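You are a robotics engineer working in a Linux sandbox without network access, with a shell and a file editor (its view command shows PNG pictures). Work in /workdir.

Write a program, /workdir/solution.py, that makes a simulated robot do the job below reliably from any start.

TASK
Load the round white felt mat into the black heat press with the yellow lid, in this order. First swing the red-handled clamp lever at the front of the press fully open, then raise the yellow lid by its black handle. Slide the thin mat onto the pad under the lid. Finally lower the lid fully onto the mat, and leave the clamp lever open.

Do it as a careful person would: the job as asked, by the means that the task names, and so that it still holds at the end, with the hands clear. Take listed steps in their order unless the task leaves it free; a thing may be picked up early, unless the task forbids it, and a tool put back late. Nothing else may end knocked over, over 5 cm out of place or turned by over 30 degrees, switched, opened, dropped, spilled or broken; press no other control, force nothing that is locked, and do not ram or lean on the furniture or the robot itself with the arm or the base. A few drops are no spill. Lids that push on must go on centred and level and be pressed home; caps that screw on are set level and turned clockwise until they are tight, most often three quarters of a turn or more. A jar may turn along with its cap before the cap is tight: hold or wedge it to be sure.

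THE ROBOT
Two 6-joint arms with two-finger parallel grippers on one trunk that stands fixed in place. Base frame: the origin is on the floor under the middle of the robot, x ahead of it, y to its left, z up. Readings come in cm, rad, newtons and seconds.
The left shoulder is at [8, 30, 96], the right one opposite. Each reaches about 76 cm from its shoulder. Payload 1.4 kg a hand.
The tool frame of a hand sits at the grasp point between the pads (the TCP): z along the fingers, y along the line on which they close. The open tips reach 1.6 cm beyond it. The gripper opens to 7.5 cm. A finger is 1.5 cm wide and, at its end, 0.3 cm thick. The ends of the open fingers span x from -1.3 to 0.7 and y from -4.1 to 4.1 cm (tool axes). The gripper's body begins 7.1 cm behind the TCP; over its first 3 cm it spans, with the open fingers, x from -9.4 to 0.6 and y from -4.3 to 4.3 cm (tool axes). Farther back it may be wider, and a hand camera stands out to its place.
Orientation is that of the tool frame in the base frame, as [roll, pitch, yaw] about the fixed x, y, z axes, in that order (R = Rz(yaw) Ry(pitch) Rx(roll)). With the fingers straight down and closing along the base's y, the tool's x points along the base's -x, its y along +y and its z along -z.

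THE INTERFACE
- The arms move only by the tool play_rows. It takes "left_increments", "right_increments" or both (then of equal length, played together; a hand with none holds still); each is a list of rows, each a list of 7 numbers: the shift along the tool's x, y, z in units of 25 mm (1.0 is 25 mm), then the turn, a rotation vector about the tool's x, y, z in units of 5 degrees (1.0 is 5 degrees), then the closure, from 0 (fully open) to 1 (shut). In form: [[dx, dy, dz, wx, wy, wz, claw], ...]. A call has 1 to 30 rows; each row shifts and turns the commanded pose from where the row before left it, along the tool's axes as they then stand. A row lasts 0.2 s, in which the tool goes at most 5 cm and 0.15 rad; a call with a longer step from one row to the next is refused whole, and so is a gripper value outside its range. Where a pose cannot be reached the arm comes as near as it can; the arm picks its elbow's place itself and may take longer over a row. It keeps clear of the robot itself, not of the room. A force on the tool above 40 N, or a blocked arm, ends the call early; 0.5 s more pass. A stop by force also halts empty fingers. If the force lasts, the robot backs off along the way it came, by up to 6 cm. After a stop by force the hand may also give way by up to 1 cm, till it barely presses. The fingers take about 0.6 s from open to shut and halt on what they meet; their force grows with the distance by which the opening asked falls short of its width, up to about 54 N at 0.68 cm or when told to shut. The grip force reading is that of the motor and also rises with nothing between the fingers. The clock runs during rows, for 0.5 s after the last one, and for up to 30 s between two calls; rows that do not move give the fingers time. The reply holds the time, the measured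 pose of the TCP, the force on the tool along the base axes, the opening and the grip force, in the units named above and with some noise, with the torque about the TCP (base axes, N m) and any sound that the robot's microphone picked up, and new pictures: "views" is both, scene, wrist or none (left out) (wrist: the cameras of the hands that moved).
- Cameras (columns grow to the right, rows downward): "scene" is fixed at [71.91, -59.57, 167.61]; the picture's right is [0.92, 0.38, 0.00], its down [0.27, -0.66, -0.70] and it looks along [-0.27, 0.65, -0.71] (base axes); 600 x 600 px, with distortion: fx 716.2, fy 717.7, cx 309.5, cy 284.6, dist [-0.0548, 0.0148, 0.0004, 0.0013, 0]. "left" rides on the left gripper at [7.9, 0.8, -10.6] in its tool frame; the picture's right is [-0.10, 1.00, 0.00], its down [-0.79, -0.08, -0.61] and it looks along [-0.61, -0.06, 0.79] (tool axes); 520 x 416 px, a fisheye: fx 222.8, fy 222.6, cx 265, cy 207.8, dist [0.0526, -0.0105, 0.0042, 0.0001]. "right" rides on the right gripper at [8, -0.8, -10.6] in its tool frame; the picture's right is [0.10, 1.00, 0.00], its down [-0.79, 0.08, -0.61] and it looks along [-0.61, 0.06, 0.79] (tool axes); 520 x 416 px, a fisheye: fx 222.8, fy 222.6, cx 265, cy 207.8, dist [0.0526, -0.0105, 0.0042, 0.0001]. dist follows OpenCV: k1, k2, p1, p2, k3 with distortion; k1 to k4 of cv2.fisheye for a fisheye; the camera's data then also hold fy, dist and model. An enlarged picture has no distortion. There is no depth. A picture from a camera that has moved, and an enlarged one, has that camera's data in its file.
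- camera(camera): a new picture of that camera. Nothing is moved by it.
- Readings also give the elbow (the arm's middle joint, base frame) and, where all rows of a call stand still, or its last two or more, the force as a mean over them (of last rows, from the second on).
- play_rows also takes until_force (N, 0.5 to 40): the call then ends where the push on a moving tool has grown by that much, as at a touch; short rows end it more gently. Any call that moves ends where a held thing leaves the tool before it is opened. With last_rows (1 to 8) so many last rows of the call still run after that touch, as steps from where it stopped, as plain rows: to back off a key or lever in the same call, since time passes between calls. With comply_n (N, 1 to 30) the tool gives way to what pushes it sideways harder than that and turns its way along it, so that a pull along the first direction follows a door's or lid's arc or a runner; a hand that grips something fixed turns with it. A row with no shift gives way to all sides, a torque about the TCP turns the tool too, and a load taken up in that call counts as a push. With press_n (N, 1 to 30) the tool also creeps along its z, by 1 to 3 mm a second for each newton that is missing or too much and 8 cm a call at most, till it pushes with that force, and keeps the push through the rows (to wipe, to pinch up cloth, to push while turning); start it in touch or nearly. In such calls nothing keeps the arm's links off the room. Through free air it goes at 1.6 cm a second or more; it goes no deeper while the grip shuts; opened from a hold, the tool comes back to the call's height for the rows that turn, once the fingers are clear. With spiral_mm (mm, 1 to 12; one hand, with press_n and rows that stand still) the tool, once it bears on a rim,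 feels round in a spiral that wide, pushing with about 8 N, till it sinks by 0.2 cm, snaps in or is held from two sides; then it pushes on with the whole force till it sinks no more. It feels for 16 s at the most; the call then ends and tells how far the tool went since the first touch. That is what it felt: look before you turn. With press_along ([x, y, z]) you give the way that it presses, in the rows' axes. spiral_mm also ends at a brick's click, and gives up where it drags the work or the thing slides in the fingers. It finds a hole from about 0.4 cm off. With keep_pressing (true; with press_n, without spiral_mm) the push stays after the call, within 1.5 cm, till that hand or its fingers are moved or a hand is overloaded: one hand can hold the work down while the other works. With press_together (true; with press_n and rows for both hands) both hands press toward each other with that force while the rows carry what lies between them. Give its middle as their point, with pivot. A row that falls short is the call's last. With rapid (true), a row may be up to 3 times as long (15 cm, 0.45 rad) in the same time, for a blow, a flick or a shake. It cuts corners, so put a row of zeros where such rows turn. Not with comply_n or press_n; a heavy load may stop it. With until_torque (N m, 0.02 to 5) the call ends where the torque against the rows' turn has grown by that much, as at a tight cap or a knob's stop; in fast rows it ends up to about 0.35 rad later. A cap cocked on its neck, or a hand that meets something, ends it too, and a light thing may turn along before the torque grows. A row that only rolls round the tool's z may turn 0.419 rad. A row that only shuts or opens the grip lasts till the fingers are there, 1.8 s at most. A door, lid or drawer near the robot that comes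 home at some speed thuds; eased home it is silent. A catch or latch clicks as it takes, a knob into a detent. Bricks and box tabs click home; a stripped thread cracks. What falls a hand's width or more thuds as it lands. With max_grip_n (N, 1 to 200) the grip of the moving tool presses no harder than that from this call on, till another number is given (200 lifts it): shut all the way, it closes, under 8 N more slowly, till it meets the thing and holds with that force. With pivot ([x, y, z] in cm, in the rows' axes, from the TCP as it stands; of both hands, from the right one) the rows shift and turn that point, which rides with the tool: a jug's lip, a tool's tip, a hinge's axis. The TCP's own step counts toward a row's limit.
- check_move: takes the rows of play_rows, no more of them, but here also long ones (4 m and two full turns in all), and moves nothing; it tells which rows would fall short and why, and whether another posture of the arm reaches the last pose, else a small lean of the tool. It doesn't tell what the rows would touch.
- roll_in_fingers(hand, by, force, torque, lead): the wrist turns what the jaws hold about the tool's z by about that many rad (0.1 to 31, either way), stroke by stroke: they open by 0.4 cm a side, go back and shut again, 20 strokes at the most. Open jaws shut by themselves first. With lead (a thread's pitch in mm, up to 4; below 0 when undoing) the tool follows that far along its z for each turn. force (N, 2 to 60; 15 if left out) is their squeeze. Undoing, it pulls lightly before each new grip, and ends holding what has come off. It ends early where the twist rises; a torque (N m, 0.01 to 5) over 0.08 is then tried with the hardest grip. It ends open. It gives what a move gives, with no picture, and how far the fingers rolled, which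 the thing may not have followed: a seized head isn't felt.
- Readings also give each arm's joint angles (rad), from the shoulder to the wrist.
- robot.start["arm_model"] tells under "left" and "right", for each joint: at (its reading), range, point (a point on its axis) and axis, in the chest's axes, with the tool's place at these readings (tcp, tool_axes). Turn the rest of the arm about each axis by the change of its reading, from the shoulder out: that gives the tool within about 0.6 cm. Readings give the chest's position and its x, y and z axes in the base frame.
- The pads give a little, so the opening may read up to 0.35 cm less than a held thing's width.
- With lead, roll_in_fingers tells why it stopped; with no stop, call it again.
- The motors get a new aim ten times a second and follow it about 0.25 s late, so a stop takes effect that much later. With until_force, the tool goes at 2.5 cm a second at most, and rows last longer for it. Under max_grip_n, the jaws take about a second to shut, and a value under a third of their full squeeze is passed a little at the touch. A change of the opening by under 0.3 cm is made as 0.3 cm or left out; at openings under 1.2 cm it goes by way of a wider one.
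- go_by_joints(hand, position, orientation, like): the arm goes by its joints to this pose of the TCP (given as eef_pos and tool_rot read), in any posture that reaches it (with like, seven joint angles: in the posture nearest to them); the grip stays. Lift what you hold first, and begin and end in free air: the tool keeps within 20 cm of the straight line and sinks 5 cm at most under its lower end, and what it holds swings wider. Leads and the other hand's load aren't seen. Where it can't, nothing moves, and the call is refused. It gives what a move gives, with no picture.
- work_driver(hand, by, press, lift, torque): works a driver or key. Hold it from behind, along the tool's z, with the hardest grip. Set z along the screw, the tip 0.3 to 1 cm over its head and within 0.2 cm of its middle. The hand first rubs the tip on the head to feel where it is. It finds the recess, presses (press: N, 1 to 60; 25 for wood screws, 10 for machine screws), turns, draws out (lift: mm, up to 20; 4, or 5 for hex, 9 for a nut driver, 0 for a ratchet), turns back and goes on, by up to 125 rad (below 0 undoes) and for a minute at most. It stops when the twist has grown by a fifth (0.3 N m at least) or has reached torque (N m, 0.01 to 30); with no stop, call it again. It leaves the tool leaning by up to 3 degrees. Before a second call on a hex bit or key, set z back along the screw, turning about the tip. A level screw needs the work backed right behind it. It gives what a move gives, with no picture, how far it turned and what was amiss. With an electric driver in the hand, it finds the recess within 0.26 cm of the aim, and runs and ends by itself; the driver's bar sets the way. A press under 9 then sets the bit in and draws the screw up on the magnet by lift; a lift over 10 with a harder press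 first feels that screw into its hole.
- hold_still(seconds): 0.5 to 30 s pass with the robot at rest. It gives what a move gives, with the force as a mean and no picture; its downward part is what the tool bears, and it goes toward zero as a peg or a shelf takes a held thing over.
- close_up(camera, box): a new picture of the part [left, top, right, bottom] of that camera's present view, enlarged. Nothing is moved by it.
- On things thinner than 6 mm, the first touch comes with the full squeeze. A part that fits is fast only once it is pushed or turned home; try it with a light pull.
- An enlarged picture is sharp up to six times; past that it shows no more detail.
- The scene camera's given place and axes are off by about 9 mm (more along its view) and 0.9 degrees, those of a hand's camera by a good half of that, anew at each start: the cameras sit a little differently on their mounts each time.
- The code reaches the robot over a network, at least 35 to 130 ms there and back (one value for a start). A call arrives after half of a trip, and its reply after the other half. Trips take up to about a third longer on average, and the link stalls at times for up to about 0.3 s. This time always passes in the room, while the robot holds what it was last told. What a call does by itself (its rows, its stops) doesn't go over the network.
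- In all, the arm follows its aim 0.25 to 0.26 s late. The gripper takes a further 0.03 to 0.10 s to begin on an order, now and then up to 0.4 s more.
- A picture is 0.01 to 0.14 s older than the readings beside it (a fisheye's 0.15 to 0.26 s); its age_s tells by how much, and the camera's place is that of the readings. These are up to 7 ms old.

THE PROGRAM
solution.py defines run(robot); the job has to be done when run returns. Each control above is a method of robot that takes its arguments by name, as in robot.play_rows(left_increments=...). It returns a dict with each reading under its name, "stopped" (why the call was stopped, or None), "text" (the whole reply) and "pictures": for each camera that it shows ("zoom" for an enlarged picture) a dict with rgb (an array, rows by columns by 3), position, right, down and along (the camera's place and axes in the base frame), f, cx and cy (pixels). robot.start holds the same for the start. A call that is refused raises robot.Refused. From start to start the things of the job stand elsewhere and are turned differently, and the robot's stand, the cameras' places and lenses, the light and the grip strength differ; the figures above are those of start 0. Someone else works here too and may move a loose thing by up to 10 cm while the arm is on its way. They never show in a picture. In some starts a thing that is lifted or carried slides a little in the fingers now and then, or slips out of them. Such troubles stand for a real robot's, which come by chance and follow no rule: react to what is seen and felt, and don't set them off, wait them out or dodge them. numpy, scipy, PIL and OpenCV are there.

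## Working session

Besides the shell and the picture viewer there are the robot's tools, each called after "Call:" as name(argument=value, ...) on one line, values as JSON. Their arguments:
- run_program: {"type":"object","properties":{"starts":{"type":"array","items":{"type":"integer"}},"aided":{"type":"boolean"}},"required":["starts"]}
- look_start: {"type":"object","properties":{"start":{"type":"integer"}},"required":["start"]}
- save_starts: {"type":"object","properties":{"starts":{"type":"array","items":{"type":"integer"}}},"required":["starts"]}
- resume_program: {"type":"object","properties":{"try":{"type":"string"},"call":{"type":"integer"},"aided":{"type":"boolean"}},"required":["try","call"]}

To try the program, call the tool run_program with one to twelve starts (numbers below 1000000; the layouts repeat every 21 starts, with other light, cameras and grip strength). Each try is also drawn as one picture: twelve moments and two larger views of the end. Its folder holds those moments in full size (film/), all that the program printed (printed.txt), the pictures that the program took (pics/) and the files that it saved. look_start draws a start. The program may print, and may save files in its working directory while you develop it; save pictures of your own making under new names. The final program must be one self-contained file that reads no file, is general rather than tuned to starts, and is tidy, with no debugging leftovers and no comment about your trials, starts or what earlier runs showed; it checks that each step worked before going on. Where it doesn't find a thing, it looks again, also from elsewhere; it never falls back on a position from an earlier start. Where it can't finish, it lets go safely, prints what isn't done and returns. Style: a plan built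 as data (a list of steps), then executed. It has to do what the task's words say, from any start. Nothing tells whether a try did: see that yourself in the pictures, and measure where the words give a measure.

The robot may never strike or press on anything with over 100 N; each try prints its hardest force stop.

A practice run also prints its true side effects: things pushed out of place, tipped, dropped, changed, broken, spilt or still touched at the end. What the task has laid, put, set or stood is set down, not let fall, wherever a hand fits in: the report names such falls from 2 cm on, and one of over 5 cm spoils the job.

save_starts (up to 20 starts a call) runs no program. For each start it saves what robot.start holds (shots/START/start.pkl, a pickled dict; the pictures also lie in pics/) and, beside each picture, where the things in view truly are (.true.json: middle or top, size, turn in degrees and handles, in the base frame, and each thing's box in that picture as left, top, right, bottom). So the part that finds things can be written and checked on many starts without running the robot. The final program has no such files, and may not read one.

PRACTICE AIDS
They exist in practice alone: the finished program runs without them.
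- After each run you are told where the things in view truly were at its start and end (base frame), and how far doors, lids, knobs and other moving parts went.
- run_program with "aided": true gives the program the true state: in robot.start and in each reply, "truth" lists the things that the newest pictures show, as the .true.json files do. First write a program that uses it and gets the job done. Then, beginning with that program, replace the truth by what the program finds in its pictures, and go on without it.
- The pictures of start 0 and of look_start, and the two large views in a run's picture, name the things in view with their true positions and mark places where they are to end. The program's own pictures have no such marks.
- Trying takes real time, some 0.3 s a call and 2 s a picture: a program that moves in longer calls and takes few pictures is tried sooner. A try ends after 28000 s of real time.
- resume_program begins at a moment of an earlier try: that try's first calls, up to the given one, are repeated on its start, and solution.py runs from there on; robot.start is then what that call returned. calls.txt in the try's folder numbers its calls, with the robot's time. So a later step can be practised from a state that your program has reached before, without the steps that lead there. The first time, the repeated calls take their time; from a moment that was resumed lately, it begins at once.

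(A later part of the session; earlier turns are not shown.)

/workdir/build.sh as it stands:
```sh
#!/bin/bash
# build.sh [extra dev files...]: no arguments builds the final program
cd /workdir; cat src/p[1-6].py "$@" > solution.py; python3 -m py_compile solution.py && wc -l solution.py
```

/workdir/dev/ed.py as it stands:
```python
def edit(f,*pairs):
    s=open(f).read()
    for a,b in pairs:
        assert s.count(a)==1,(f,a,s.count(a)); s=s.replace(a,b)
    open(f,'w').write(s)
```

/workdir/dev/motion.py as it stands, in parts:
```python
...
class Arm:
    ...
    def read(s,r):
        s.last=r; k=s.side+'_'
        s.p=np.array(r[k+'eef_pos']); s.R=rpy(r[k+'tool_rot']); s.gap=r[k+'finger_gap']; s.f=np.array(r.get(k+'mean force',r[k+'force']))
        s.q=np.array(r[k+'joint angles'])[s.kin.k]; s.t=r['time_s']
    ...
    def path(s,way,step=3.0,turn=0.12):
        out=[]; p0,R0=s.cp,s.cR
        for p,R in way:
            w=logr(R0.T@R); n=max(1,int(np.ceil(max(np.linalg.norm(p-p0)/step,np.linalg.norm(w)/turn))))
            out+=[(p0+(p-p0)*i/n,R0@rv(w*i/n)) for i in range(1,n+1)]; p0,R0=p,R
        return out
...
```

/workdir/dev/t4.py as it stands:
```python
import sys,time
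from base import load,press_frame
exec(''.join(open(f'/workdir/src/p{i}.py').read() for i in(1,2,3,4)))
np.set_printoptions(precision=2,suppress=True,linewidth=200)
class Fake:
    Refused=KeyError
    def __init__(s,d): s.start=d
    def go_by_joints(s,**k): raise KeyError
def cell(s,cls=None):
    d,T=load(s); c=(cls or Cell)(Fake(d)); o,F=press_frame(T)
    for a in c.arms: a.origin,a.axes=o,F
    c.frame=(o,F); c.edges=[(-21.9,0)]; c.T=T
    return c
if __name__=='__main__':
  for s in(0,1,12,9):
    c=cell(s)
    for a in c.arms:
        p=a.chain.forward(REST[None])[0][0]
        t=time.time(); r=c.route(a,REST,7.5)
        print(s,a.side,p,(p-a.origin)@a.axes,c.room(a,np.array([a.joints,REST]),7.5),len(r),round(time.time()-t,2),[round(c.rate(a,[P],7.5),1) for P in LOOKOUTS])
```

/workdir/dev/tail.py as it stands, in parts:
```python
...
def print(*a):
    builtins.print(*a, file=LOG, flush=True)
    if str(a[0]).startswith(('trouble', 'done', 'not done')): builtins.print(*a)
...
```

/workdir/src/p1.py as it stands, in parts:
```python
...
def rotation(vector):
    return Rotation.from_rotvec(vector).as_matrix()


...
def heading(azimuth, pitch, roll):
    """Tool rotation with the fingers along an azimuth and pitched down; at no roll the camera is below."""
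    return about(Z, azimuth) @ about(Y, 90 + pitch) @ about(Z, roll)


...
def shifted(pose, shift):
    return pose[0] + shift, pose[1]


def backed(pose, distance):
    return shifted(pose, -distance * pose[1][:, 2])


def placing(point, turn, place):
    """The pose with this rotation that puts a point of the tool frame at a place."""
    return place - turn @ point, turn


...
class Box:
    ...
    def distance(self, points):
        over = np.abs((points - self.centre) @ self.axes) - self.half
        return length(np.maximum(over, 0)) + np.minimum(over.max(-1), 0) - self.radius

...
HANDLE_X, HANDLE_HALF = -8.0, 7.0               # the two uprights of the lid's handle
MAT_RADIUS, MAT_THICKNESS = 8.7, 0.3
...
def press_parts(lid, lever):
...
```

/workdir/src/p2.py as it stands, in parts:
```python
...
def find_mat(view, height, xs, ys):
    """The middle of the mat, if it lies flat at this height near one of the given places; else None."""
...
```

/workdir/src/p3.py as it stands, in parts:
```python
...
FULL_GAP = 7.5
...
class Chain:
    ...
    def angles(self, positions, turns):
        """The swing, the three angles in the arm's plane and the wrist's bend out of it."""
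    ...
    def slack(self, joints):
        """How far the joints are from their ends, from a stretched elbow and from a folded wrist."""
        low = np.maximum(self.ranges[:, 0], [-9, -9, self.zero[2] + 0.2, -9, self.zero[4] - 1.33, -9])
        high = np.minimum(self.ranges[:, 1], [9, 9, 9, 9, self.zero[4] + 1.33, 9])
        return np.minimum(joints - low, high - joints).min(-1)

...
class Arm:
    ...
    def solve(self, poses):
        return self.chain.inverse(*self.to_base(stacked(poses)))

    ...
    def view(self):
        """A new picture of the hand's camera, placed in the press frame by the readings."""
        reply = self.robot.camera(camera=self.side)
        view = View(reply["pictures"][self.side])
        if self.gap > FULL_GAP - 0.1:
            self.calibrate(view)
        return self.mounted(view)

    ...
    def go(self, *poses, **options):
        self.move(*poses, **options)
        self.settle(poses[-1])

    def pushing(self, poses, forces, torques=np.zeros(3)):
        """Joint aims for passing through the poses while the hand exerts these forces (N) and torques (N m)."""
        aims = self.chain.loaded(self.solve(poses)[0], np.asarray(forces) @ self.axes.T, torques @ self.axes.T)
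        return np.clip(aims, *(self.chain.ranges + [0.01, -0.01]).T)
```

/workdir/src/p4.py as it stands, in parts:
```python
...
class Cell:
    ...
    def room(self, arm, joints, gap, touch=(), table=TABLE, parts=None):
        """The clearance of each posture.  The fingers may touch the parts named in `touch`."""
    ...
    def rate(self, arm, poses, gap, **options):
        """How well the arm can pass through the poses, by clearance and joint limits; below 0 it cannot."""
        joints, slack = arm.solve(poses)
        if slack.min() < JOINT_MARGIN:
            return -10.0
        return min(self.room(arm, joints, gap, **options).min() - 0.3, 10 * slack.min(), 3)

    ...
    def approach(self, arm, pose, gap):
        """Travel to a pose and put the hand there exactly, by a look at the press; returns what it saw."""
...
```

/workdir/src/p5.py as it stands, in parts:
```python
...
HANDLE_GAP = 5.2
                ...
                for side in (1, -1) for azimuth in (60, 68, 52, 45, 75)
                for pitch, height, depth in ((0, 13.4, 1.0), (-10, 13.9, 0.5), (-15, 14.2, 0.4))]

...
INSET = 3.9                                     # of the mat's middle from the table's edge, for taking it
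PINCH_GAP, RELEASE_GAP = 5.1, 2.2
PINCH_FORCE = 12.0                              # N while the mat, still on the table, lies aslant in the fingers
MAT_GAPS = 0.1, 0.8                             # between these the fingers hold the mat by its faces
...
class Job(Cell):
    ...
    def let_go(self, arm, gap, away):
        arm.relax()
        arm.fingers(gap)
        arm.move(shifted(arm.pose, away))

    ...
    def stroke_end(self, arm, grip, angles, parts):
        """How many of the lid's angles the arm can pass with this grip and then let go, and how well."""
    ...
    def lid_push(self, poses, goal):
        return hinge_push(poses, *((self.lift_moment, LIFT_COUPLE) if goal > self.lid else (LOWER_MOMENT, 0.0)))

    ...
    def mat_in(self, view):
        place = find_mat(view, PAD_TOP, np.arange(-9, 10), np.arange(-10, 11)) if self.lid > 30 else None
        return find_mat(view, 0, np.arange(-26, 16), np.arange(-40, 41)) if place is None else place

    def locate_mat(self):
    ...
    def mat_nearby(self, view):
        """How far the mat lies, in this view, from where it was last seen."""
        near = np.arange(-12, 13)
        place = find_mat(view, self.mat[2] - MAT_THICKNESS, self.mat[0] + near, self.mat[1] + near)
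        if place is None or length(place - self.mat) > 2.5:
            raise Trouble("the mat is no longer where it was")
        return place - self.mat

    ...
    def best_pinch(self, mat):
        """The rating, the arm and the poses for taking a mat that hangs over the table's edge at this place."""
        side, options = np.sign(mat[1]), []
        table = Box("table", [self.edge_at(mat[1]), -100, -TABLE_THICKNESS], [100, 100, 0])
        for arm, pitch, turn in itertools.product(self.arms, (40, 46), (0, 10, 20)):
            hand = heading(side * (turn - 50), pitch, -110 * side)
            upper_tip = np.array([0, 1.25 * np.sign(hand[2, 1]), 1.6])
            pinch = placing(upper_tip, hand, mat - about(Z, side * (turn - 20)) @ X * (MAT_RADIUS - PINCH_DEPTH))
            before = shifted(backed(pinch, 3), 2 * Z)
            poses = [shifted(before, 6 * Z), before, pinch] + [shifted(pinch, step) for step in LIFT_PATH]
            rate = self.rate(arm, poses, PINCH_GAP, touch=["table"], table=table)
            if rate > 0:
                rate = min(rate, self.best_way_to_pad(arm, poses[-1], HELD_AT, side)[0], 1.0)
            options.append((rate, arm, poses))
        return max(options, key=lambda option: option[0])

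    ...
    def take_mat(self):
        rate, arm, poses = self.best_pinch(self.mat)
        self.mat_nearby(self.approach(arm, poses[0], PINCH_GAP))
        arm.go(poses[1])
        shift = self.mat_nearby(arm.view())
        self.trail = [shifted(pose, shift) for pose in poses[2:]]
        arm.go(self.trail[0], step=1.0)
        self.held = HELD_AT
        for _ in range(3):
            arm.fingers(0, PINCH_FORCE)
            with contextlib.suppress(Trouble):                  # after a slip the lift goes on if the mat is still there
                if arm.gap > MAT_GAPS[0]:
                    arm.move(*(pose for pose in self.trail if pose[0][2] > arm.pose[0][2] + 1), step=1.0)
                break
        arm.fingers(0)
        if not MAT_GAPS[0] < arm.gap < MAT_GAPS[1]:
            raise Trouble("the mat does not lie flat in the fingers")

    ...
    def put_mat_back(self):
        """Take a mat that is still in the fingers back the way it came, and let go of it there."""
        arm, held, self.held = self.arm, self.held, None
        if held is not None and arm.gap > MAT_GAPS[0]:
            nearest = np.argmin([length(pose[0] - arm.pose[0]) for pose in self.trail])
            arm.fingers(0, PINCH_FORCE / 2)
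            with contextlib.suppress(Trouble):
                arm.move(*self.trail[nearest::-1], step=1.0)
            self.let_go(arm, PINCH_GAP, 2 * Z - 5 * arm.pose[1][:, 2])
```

```bash
cd /workdir/dev && cat > w8.py <<'EOF'
from t4 import *
exec(open('/workdir/src/p5.py').read())
c=cell(15,Job); c.lever=65; arm=c.arms[0]
for org,tw in (((52,-53,80),(0,0,0)),((51.5,-54.1,81),(-1.9,3.4,-1.6))):
  arm.origin=np.array(org,float); arm.twist=rotation(np.radians(tw))
  for az in (60,68):
   for pitch,height,depth in ((0,13.4,1.0),(4,13.2,1.0),(4,13.4,0.8),(8,13.0,1.0),(8,13.2,0.6),(8,13.4,0.6),(12,13.0,0.6)):
    g=placing(-depth * Z, heading(-az, pitch, 0), np.array([HANDLE_X, HANDLE_HALF, height]))
    j,sl=arm.solve([g,backed(g,5)]); aims=arm.pushing([g],*c.lid_push([g],58))
    c.lid=0; angles=np.linspace(0,58,25); parts=[press_parts(a,65) for a in angles]
    n,b=c.stroke_end(arm,g,angles,parts)
    print(az,pitch,height,depth,sl,arm.chain.slack(aims),c.room(arm,j[:1],HANDLE_GAP,['handle']),c.room(arm,j[:1],2.0,['handle']),c.room(arm,j[1:],HANDLE_GAP),'to',angles[n-1] if n else None,round(b,2))
EOF
python3 w8.py; grep -h "stroke" ../runs/03[69]_start{9,10,15,16}/log.txt ../runs/03*_start2/log.txt
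```

```text
60 0 13.4 1.0 [0.18 0.13] [0.06] [1.16] [1.16] [1.65] to 53.166666666666664 0.49
60 4 13.2 1.0 [0.38 0.23] [0.28] [1.19] [1.19] [1.65] to 50.75 0.79
60 4 13.4 0.8 [0.37 0.23] [0.29] [1.4] [1.4] [1.91] to 50.75 1.0
60 8 13.0 1.0 [0.4  0.26] [0.37] [0.83] [0.83] [1.64] to 45.916666666666664 0.43
60 8 13.2 0.6 [0.39 0.25] [0.36] [1.09] [1.09] [2.] to 45.916666666666664 0.69
60 8 13.4 0.6 [0.39 0.25] [0.36] [1.29] [1.29] [2.18] to 45.916666666666664 0.89
60 12 13.0 0.6 [0.42 0.29] [0.37] [0.76] [0.76] [2.01] to 43.5 0.36
68 0 13.4 1.0 [0.19 0.04] [0.13] [1.31] [1.3] [1.61] to None 0.0
68 4 13.2 1.0 [0.21 0.06] [0.19] [1.19] [1.19] [1.6] to None 0.0
68 4 13.4 0.8 [0.2  0.05] [0.18] [1.4] [1.4] [1.86] to None 0.0
68 8 13.0 1.0 [0.23 0.1 ] [0.19] [0.83] [0.83] [1.6] to 43.5 0.43
68 8 13.2 0.6 [0.22 0.08] [0.18] [1.09] [1.09] [1.94] to 43.5 0.69
68 8 13.4 0.6 [0.22 0.08] [0.18] [1.29] [1.29] [2.13] to 43.5 0.89
68 12 13.0 0.6 [0.26 0.13] [0.19] [0.76] [0.77] [1.96] to 38.666666666666664 0.36
60 0 13.4 1.0 [ 0.03 -0.07] [0.01] [1.16] [1.16] [1.65] to None 0.0
60 4 13.2 1.0 [0.25 0.22] [0.14] [1.19] [1.19] [1.65] to 53.166666666666664 0.79
60 4 13.4 0.8 [0.26 0.21] [0.15] [1.4] [1.4] [1.91] to 53.166666666666664 1.0
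60 8 13.0 1.0 [0.38 0.23] [0.35] [0.83] [0.83] [1.64] to 48.33333333333333 0.43
60 8 13.2 0.6 [0.36 0.22] [0.35] [1.09] [1.09] [2.] to 48.33333333333333 0.69
60 8 13.4 0.6 [0.36 0.22] [0.35] [1.29] [1.29] [2.18] to 48.33333333333333 0.89
60 12 13.0 0.6 [0.39 0.25] [0.35] [0.76] [0.76] [2.01] to 45.916666666666664 0.36
68 0 13.4 1.0 [ 0.02 -0.12] [0.01] [1.31] [1.3] [1.61] to None 0.0
68 4 13.2 1.0 [0.19 0.04] [0.19] [1.19] [1.19] [1.6] to None 0.0
68 4 13.4 0.8 [0.18 0.03] [0.19] [1.4] [1.4] [1.86] to None 0.0
68 8 13.0 1.0 [0.2  0.06] [0.18] [0.83] [0.83] [1.6] to 48.33333333333333 0.43
68 8 13.2 0.6 [0.19 0.05] [0.17] [1.09] [1.09] [1.94] to None 0.0
68 8 13.4 0.6 [0.19 0.05] [0.17] [1.29] [1.29] [2.13] to None 0.0
68 12 13.0 0.6 [0.22 0.09] [0.17] [0.77] [0.77] [1.96] to 43.5 0.37
  stroke right (-60,0) [ 0.   53.17]
  stroke right (-60,-10) [49.07 58.  ]
  stroke right (-60,0) [54.06  2.46]
  stroke right (-60,0) [3.6 0. ]
  stroke right (-60,0) [ 0.02 53.17]
  stroke right (-60,-10) [50. 58.]
  stroke right (-52,-10) [55.87  9.72]
  stroke right (-60,0) [8.38 2.09]
  stroke right (-60,0) [2.07 0.  ]
  stroke right (-60,0) [ 0.   53.17]
  stroke right (-60,-10) [49.5 58. ]
  stroke right (-60,0) [54.58  1.52]
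  stroke right (-60,0) [1.71 0.  ]
  stroke right (-68,0) [ 0.   53.17]
  stroke right (-68,0) [ 0.   53.17]
  stroke right (-68,0) [ 0.   53.17]
  stroke right (-68,0) [ 0.   53.17]
  stroke right (-68,0) [ 0.   53.17]
  stroke right (-68,0) [ 0.   53.17]
  stroke right (-68,0) [ 0.   53.17]
  stroke right (-60,0) [51.5  0. ]
```

```bash
cd /workdir && python3 - <<'EOF'
import sys; sys.path.insert(0,'/workdir/dev')
from ed import edit
edit('src/p5.py',
("for pitch, height, depth in ((0, 13.4, 1.0), (-10, 13.9, 0.5), (-15, 14.2, 0.4))]",
 "for pitch, height, depth in ((0, 13.4, 1.0), (4, 13.4, 0.8), (8, 13.4, 0.6), (-10, 13.9, 0.5), (-15, 14.2, 0.4))]"),
("PINCH_GAP, RELEASE_GAP = 5.1, 2.2\n","RELEASE_GAP = 2.2\n"),
("before = shifted(backed(pinch, 3), 2 * Z)\n            poses = [shifted(before, 6 * Z)","before = shifted(backed(pinch, 3), 1 * Z)\n            poses = [shifted(before, 7 * Z)"),
("rate = self.rate(arm, poses, PINCH_GAP, touch","rate = self.rate(arm, poses, FULL_GAP, touch"),
("self.approach(arm, poses[0], PINCH_GAP))","self.approach(arm, poses[0], FULL_GAP))"),
("        arm.go(self.trail[0], step=1.0)\n","        arm.go(self.trail[0], step=1.0)\n        self.mat_nearby(arm.view())\n"),
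("self.let_go(arm, PINCH_GAP, 2 * Z - 5","self.let_go(arm, FULL_GAP, 1 * Z - 4"),
)
EOF
grep -n PINCH_GAP src/*.py; grep -n "mat \[-15\|look c\|survey c" runs/039_start20/log.txt | sed -n '18,50p'; ls runs/039_start20/pics | tail -80 | head -50; cat dev/ov.py | head -30; cat dev/mont.py
```

```text
55:  survey c86 fit 0.72 0.68 0.47 lid 53.9 lever 63.6
58:  look c88 l [-15.4  26.2   9. ](-1,69) fit 0.85 0.55 0.00 lid 53.7 lever 63.6 org [71. -4. 80.] tw [0.6 2.4 1. ]
63:  look c99 l [-20.4  23.9   7.8](4,68) fit 0.84 0.53 0.00 lid 53.9 lever 63.6 org [71.2 -4.  80.3] tw [-0.1  2.5  1.1]
66:  look c103 r [-26.   28.1  10.4](-50,40) fit 0.88 0.96 0.00 lid 54.0 lever 63.6 org [70.9 -4.  80. ] tw [ 0.1 -0.1 -2. ]
74:  look c120 r [-25.9  28.1   5.9](-53,38) fit 0.83 0.98 0.00 lid 53.8 lever 63.6 org [70.9 -3.9 80. ] tw [ 0.2 -0.4 -2.1]
75:  survey c121 fit 0.73 0.68 0.47 lid 53.9 lever 63.6
76:  look c123 r [-27.5   3.7  29.5](-10,46) fit 0.89 0.83 0.73 lid 53.9 lever 63.6 org [70.8 -3.9 79.9] tw [ 0.1 -0.1 -2.3]
77:  survey c124 fit 0.73 0.68 0.47 lid 53.9 lever 63.6
78:  look c126 r [-23.8  20.1  25.8](-25,51) fit 0.89 0.83 0.42 lid 54.2 lever 63.7 org [71.  -3.9 79.9] tw [ 0.3  0.1 -2.4]
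79:  mat [-15.28 -16.31   0.3 ] TRUE lever=65.0 lid=53.9 mat=[  8.5  26.3 -79.9] tilt=0
83:  look c129 r [-23.8  20.1  25.9](-26,51) fit 0.89 0.83 0.50 lid 54.2 lever 63.6 org [71.1 -3.9 79.9] tw [ 0.4  0.  -2.2]
84:  mat [-15.19 -16.86   0.3 ] TRUE lever=65.0 lid=53.9 mat=[  8.5  26.3 -79.9] tilt=0
88:  look c132 r [-23.8  20.1  25.9](-26,51) fit 0.89 0.82 0.58 lid 54.3 lever 63.7 org [71.1 -4.  79.8] tw [ 0.5  0.  -2.2]
89:  mat [-15.64 -16.37   0.3 ] TRUE lever=65.0 lid=53.9 mat=[  8.5  26.3 -79.9] tilt=0
93:  look c135 r [-23.7  20.1  26.1](-26,51) fit 0.87 0.80 0.50 lid 54.3 lever 63.7 org [71.  -4.  79.8] tw [ 0.5  0.1 -2.2]
94:  mat [-15.04 -16.6    0.3 ] TRUE lever=65.0 lid=53.9 mat=[  8.5  26.3 -79.9] tilt=0
98:  look c138 r [-23.7  20.1  26.3](-26,51) fit 0.88 0.80 0.58 lid 54.2 lever 63.6 org [71.1 -4.  79.8] tw [ 0.4  0.1 -2.2]
99:  mat [-15.58 -16.42   0.3 ] TRUE lever=65.0 lid=53.9 mat=[  8.5  26.3 -79.9] tilt=0
103:  look c141 r [-23.6  20.1  26.3](-26,50) fit 0.88 0.81 0.58 lid 54.2 lever 63.6 org [71.1 -4.  79.8] tw [ 0.4  0.2 -2.3]
104:  survey c142 fit 0.72 0.67 0.47 lid 53.9 lever 63.6
105:  look c144 r [-27.8   4.   30.3](-11,45) fit 0.88 0.79 0.68 lid 53.9 lever 63.7 org [70.8 -4.  79.8] tw [ 0.2 -0.1 -2.2]
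106:  survey c145 fit 0.72 0.68 0.47 lid 53.9 lever 63.6
107:  look c147 r [-23.9  20.   25.7](-25,51) fit 0.88 0.82 0.50 lid 54.2 lever 63.6 org [71.  -3.9 79.9] tw [ 0.3  0.2 -2.3]
108:  mat [-15.32 -16.32   0.3 ] TRUE lever=65.0 lid=53.9 mat=[  8.5  26.3 -79.9] tilt=0
112:  look c150 r [-24.   20.   25.8](-26,51) fit 0.89 0.82 0.50 lid 54.2 lever 63.6 org [71.1 -3.9 79.8] tw [ 0.4  0.1 -2.2]
113:  mat [-15.24 -16.35   0.3 ] TRUE lever=65.0 lid=53.9 mat=[  8.5  26.3 -79.9] tilt=0
117:  look c153 r [-23.9  20.1  25.8](-26,51) fit 0.90 0.83 0.58 lid 54.3 lever 63.6 org [71.1 -4.  79.7] tw [ 0.5  0.2 -2.2]
118:  mat [-15.12 -16.45   0.3 ] TRUE lever=65.0 lid=53.9 mat=[  8.5  26.3 -79.9] tilt=0
122:  look c156 r [-23.9  20.1  25.8](-26,51) fit 0.88 0.83 0.58 lid 54.2 lever 63.6 org [71.1 -4.  79.7] tw [ 0.5  0.2 -2.2]
123:  mat [-15.14 -16.73   0.3 ] TRUE lever=65.0 lid=53.9 mat=[  8.5  26.3 -79.9] tilt=0
127:  look c159 r [-23.9  20.1  25.8](-26,51) fit 0.88 0.82 0.58 lid 54.2 lever 63.6 org [71.1 -4.  79.8] tw [ 0.5  0.3 -2.2]
128:  survey c160 fit 0.72 0.67 0.47 lid 53.9 lever 63.6
129:  look c162 r [-27.6   4.   30.3](-10,45) fit 0.86 0.78 0.68 lid 53.9 lever 63.6 org [70.8 -4.  79.8] tw [ 0.2  0.1 -2.3]
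032_scene.json
032_scene.png
035_right.json
035_right.png
050_scene.json
050_scene.png
052_right.json
052_right.png
064_scene.json
064_scene.png
066_right.json
066_right.png
080_scene.json
080_scene.png
086_left.json
086_left.png
100_scene.json
100_scene.png
101_left.json
101_left.png
102_scene.json
102_scene.png
104_left.json
104_left.png
110_left.json
110_left.png
117_left.json
117_left.png
122_right.json
122_right.png
130_right.json
130_right.png
141_right.json
141_right.png
142_scene.json
142_scene.png
144_right.json
144_right.png
145_scene.json
145_scene.png
147_right.json
147_right.png
150_right.json
150_right.png
153_right.json
153_right.png
156_right.json
156_right.png
160_right.json
160_right.png
import sys,json,pickle,time
sys.path.insert(0,'/workdir/dev')
from base import load,press_frame
from PIL import Image
exec(''.join(open(f'/workdir/src/p{i}.py').read() for i in(1,2,3)))
np.set_printoptions(precision=2,suppress=True,linewidth=200)
def pic(run,name):
    d=json.load(open(f'/workdir/runs/{run}/pics/{name}.json')); d=d.get('camera',d) if isinstance(d.get('camera'),dict) else d
    d['rgb']=np.array(Image.open(f'/workdir/runs/{run}/pics/{name}.png').convert('RGB')); return d
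def draw(rgb,view,edges,ok=None,k=2):
    im=cv2.resize(rgb,None,fx=k,fy=k,interpolation=cv2.INTER_CUBIC)
    px=view.project(edges.points); sh=view.shows(px)
    for i,p in enumerate(px):
        c=(0,0,255) if not sh[i] else ((0,255,0) if ok is None or ok[i] else (255,0,255))
        cv2.circle(im,tuple(int(x) for x in np.round((p+.5)*k-.5)),2,c,-1)
    return im
def sheet(ims,cols,out='/workdir/m.png'):
    h,w=ims[0].shape[:2]; M=np.zeros((h*((len(ims)+cols-1)//cols),w*cols,3),np.uint8)
    for i,m in enumerate(ims): M[i//cols*h:i//cols*h+h,i%cols*w:i%cols*w+w]=m
    Image.fromarray(M).save(out)
import sys
from PIL import Image, ImageDraw
def mont(files,out,cols=None,w=None):
    ims=[Image.open(f).convert('RGB') for f in files]
    if w: ims=[i.resize((w,int(i.height*w/i.width)),Image.LANCZOS) for i in ims]
    cols=cols or min(len(ims),3); W=max(i.width for i in ims); H=max(i.height for i in ims)
    M=Image.new('RGB',(W*cols,H*((len(ims)+cols-1)//cols)))
    for k,(i,f) in enumerate(zip(ims,files)):
        ImageDraw.Draw(i).text((2,2),f.split('/')[-1],fill=(0,255,255)); M.paste(i,((k%cols)*W,(k//cols)*H))
    M.save(out)
if __name__=='__main__':
    mont(sys.argv[3:],'/workdir/m.png',int(sys.argv[1]),int(sys.argv[2]))
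```

```bash
cd /workdir && python3 dev/mont.py 2 520 runs/039_start20/pics/{147_right,150_right}.png; ./build.sh dev/tail.py
```

```text
1431 solution.py
```

View /workdir/m.png

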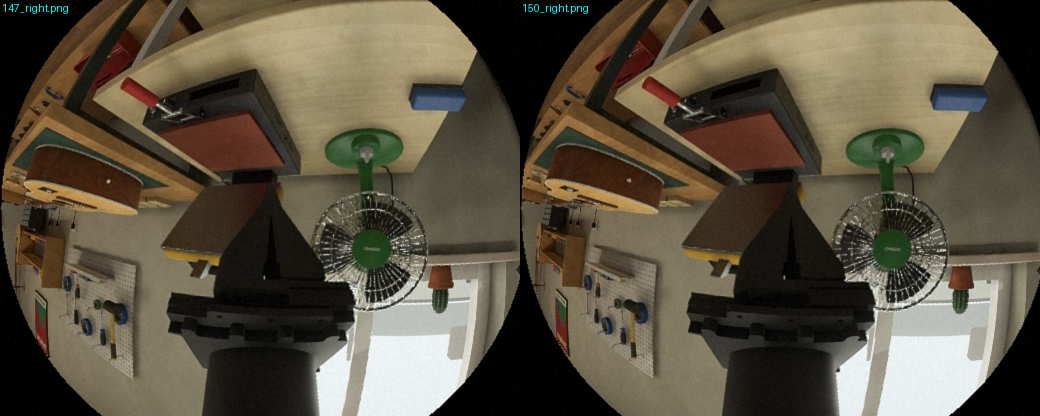

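```bash
cd /workdir && python3 - <<'EOF'
import sys; sys.path.insert(0,'/workdir/dev')
from ed import edit
edit('src/p5.py',
("""        return find_mat(view, 0, np.arange(-26, 16), np.arange(-40, 41)) if place is None else place
""","""        if place is None:
            place = find_mat(view, 0, np.arange(-26, 16), np.arange(-40, 41))
            if place is not None and press_parts(0, 0)[0].distance(place) < MAT_RADIUS - 2:     # it would lie in the base
                return None
        return place
"""))
EOF
./build.sh dev/tail.py
```

```text
1435 solution.py
```

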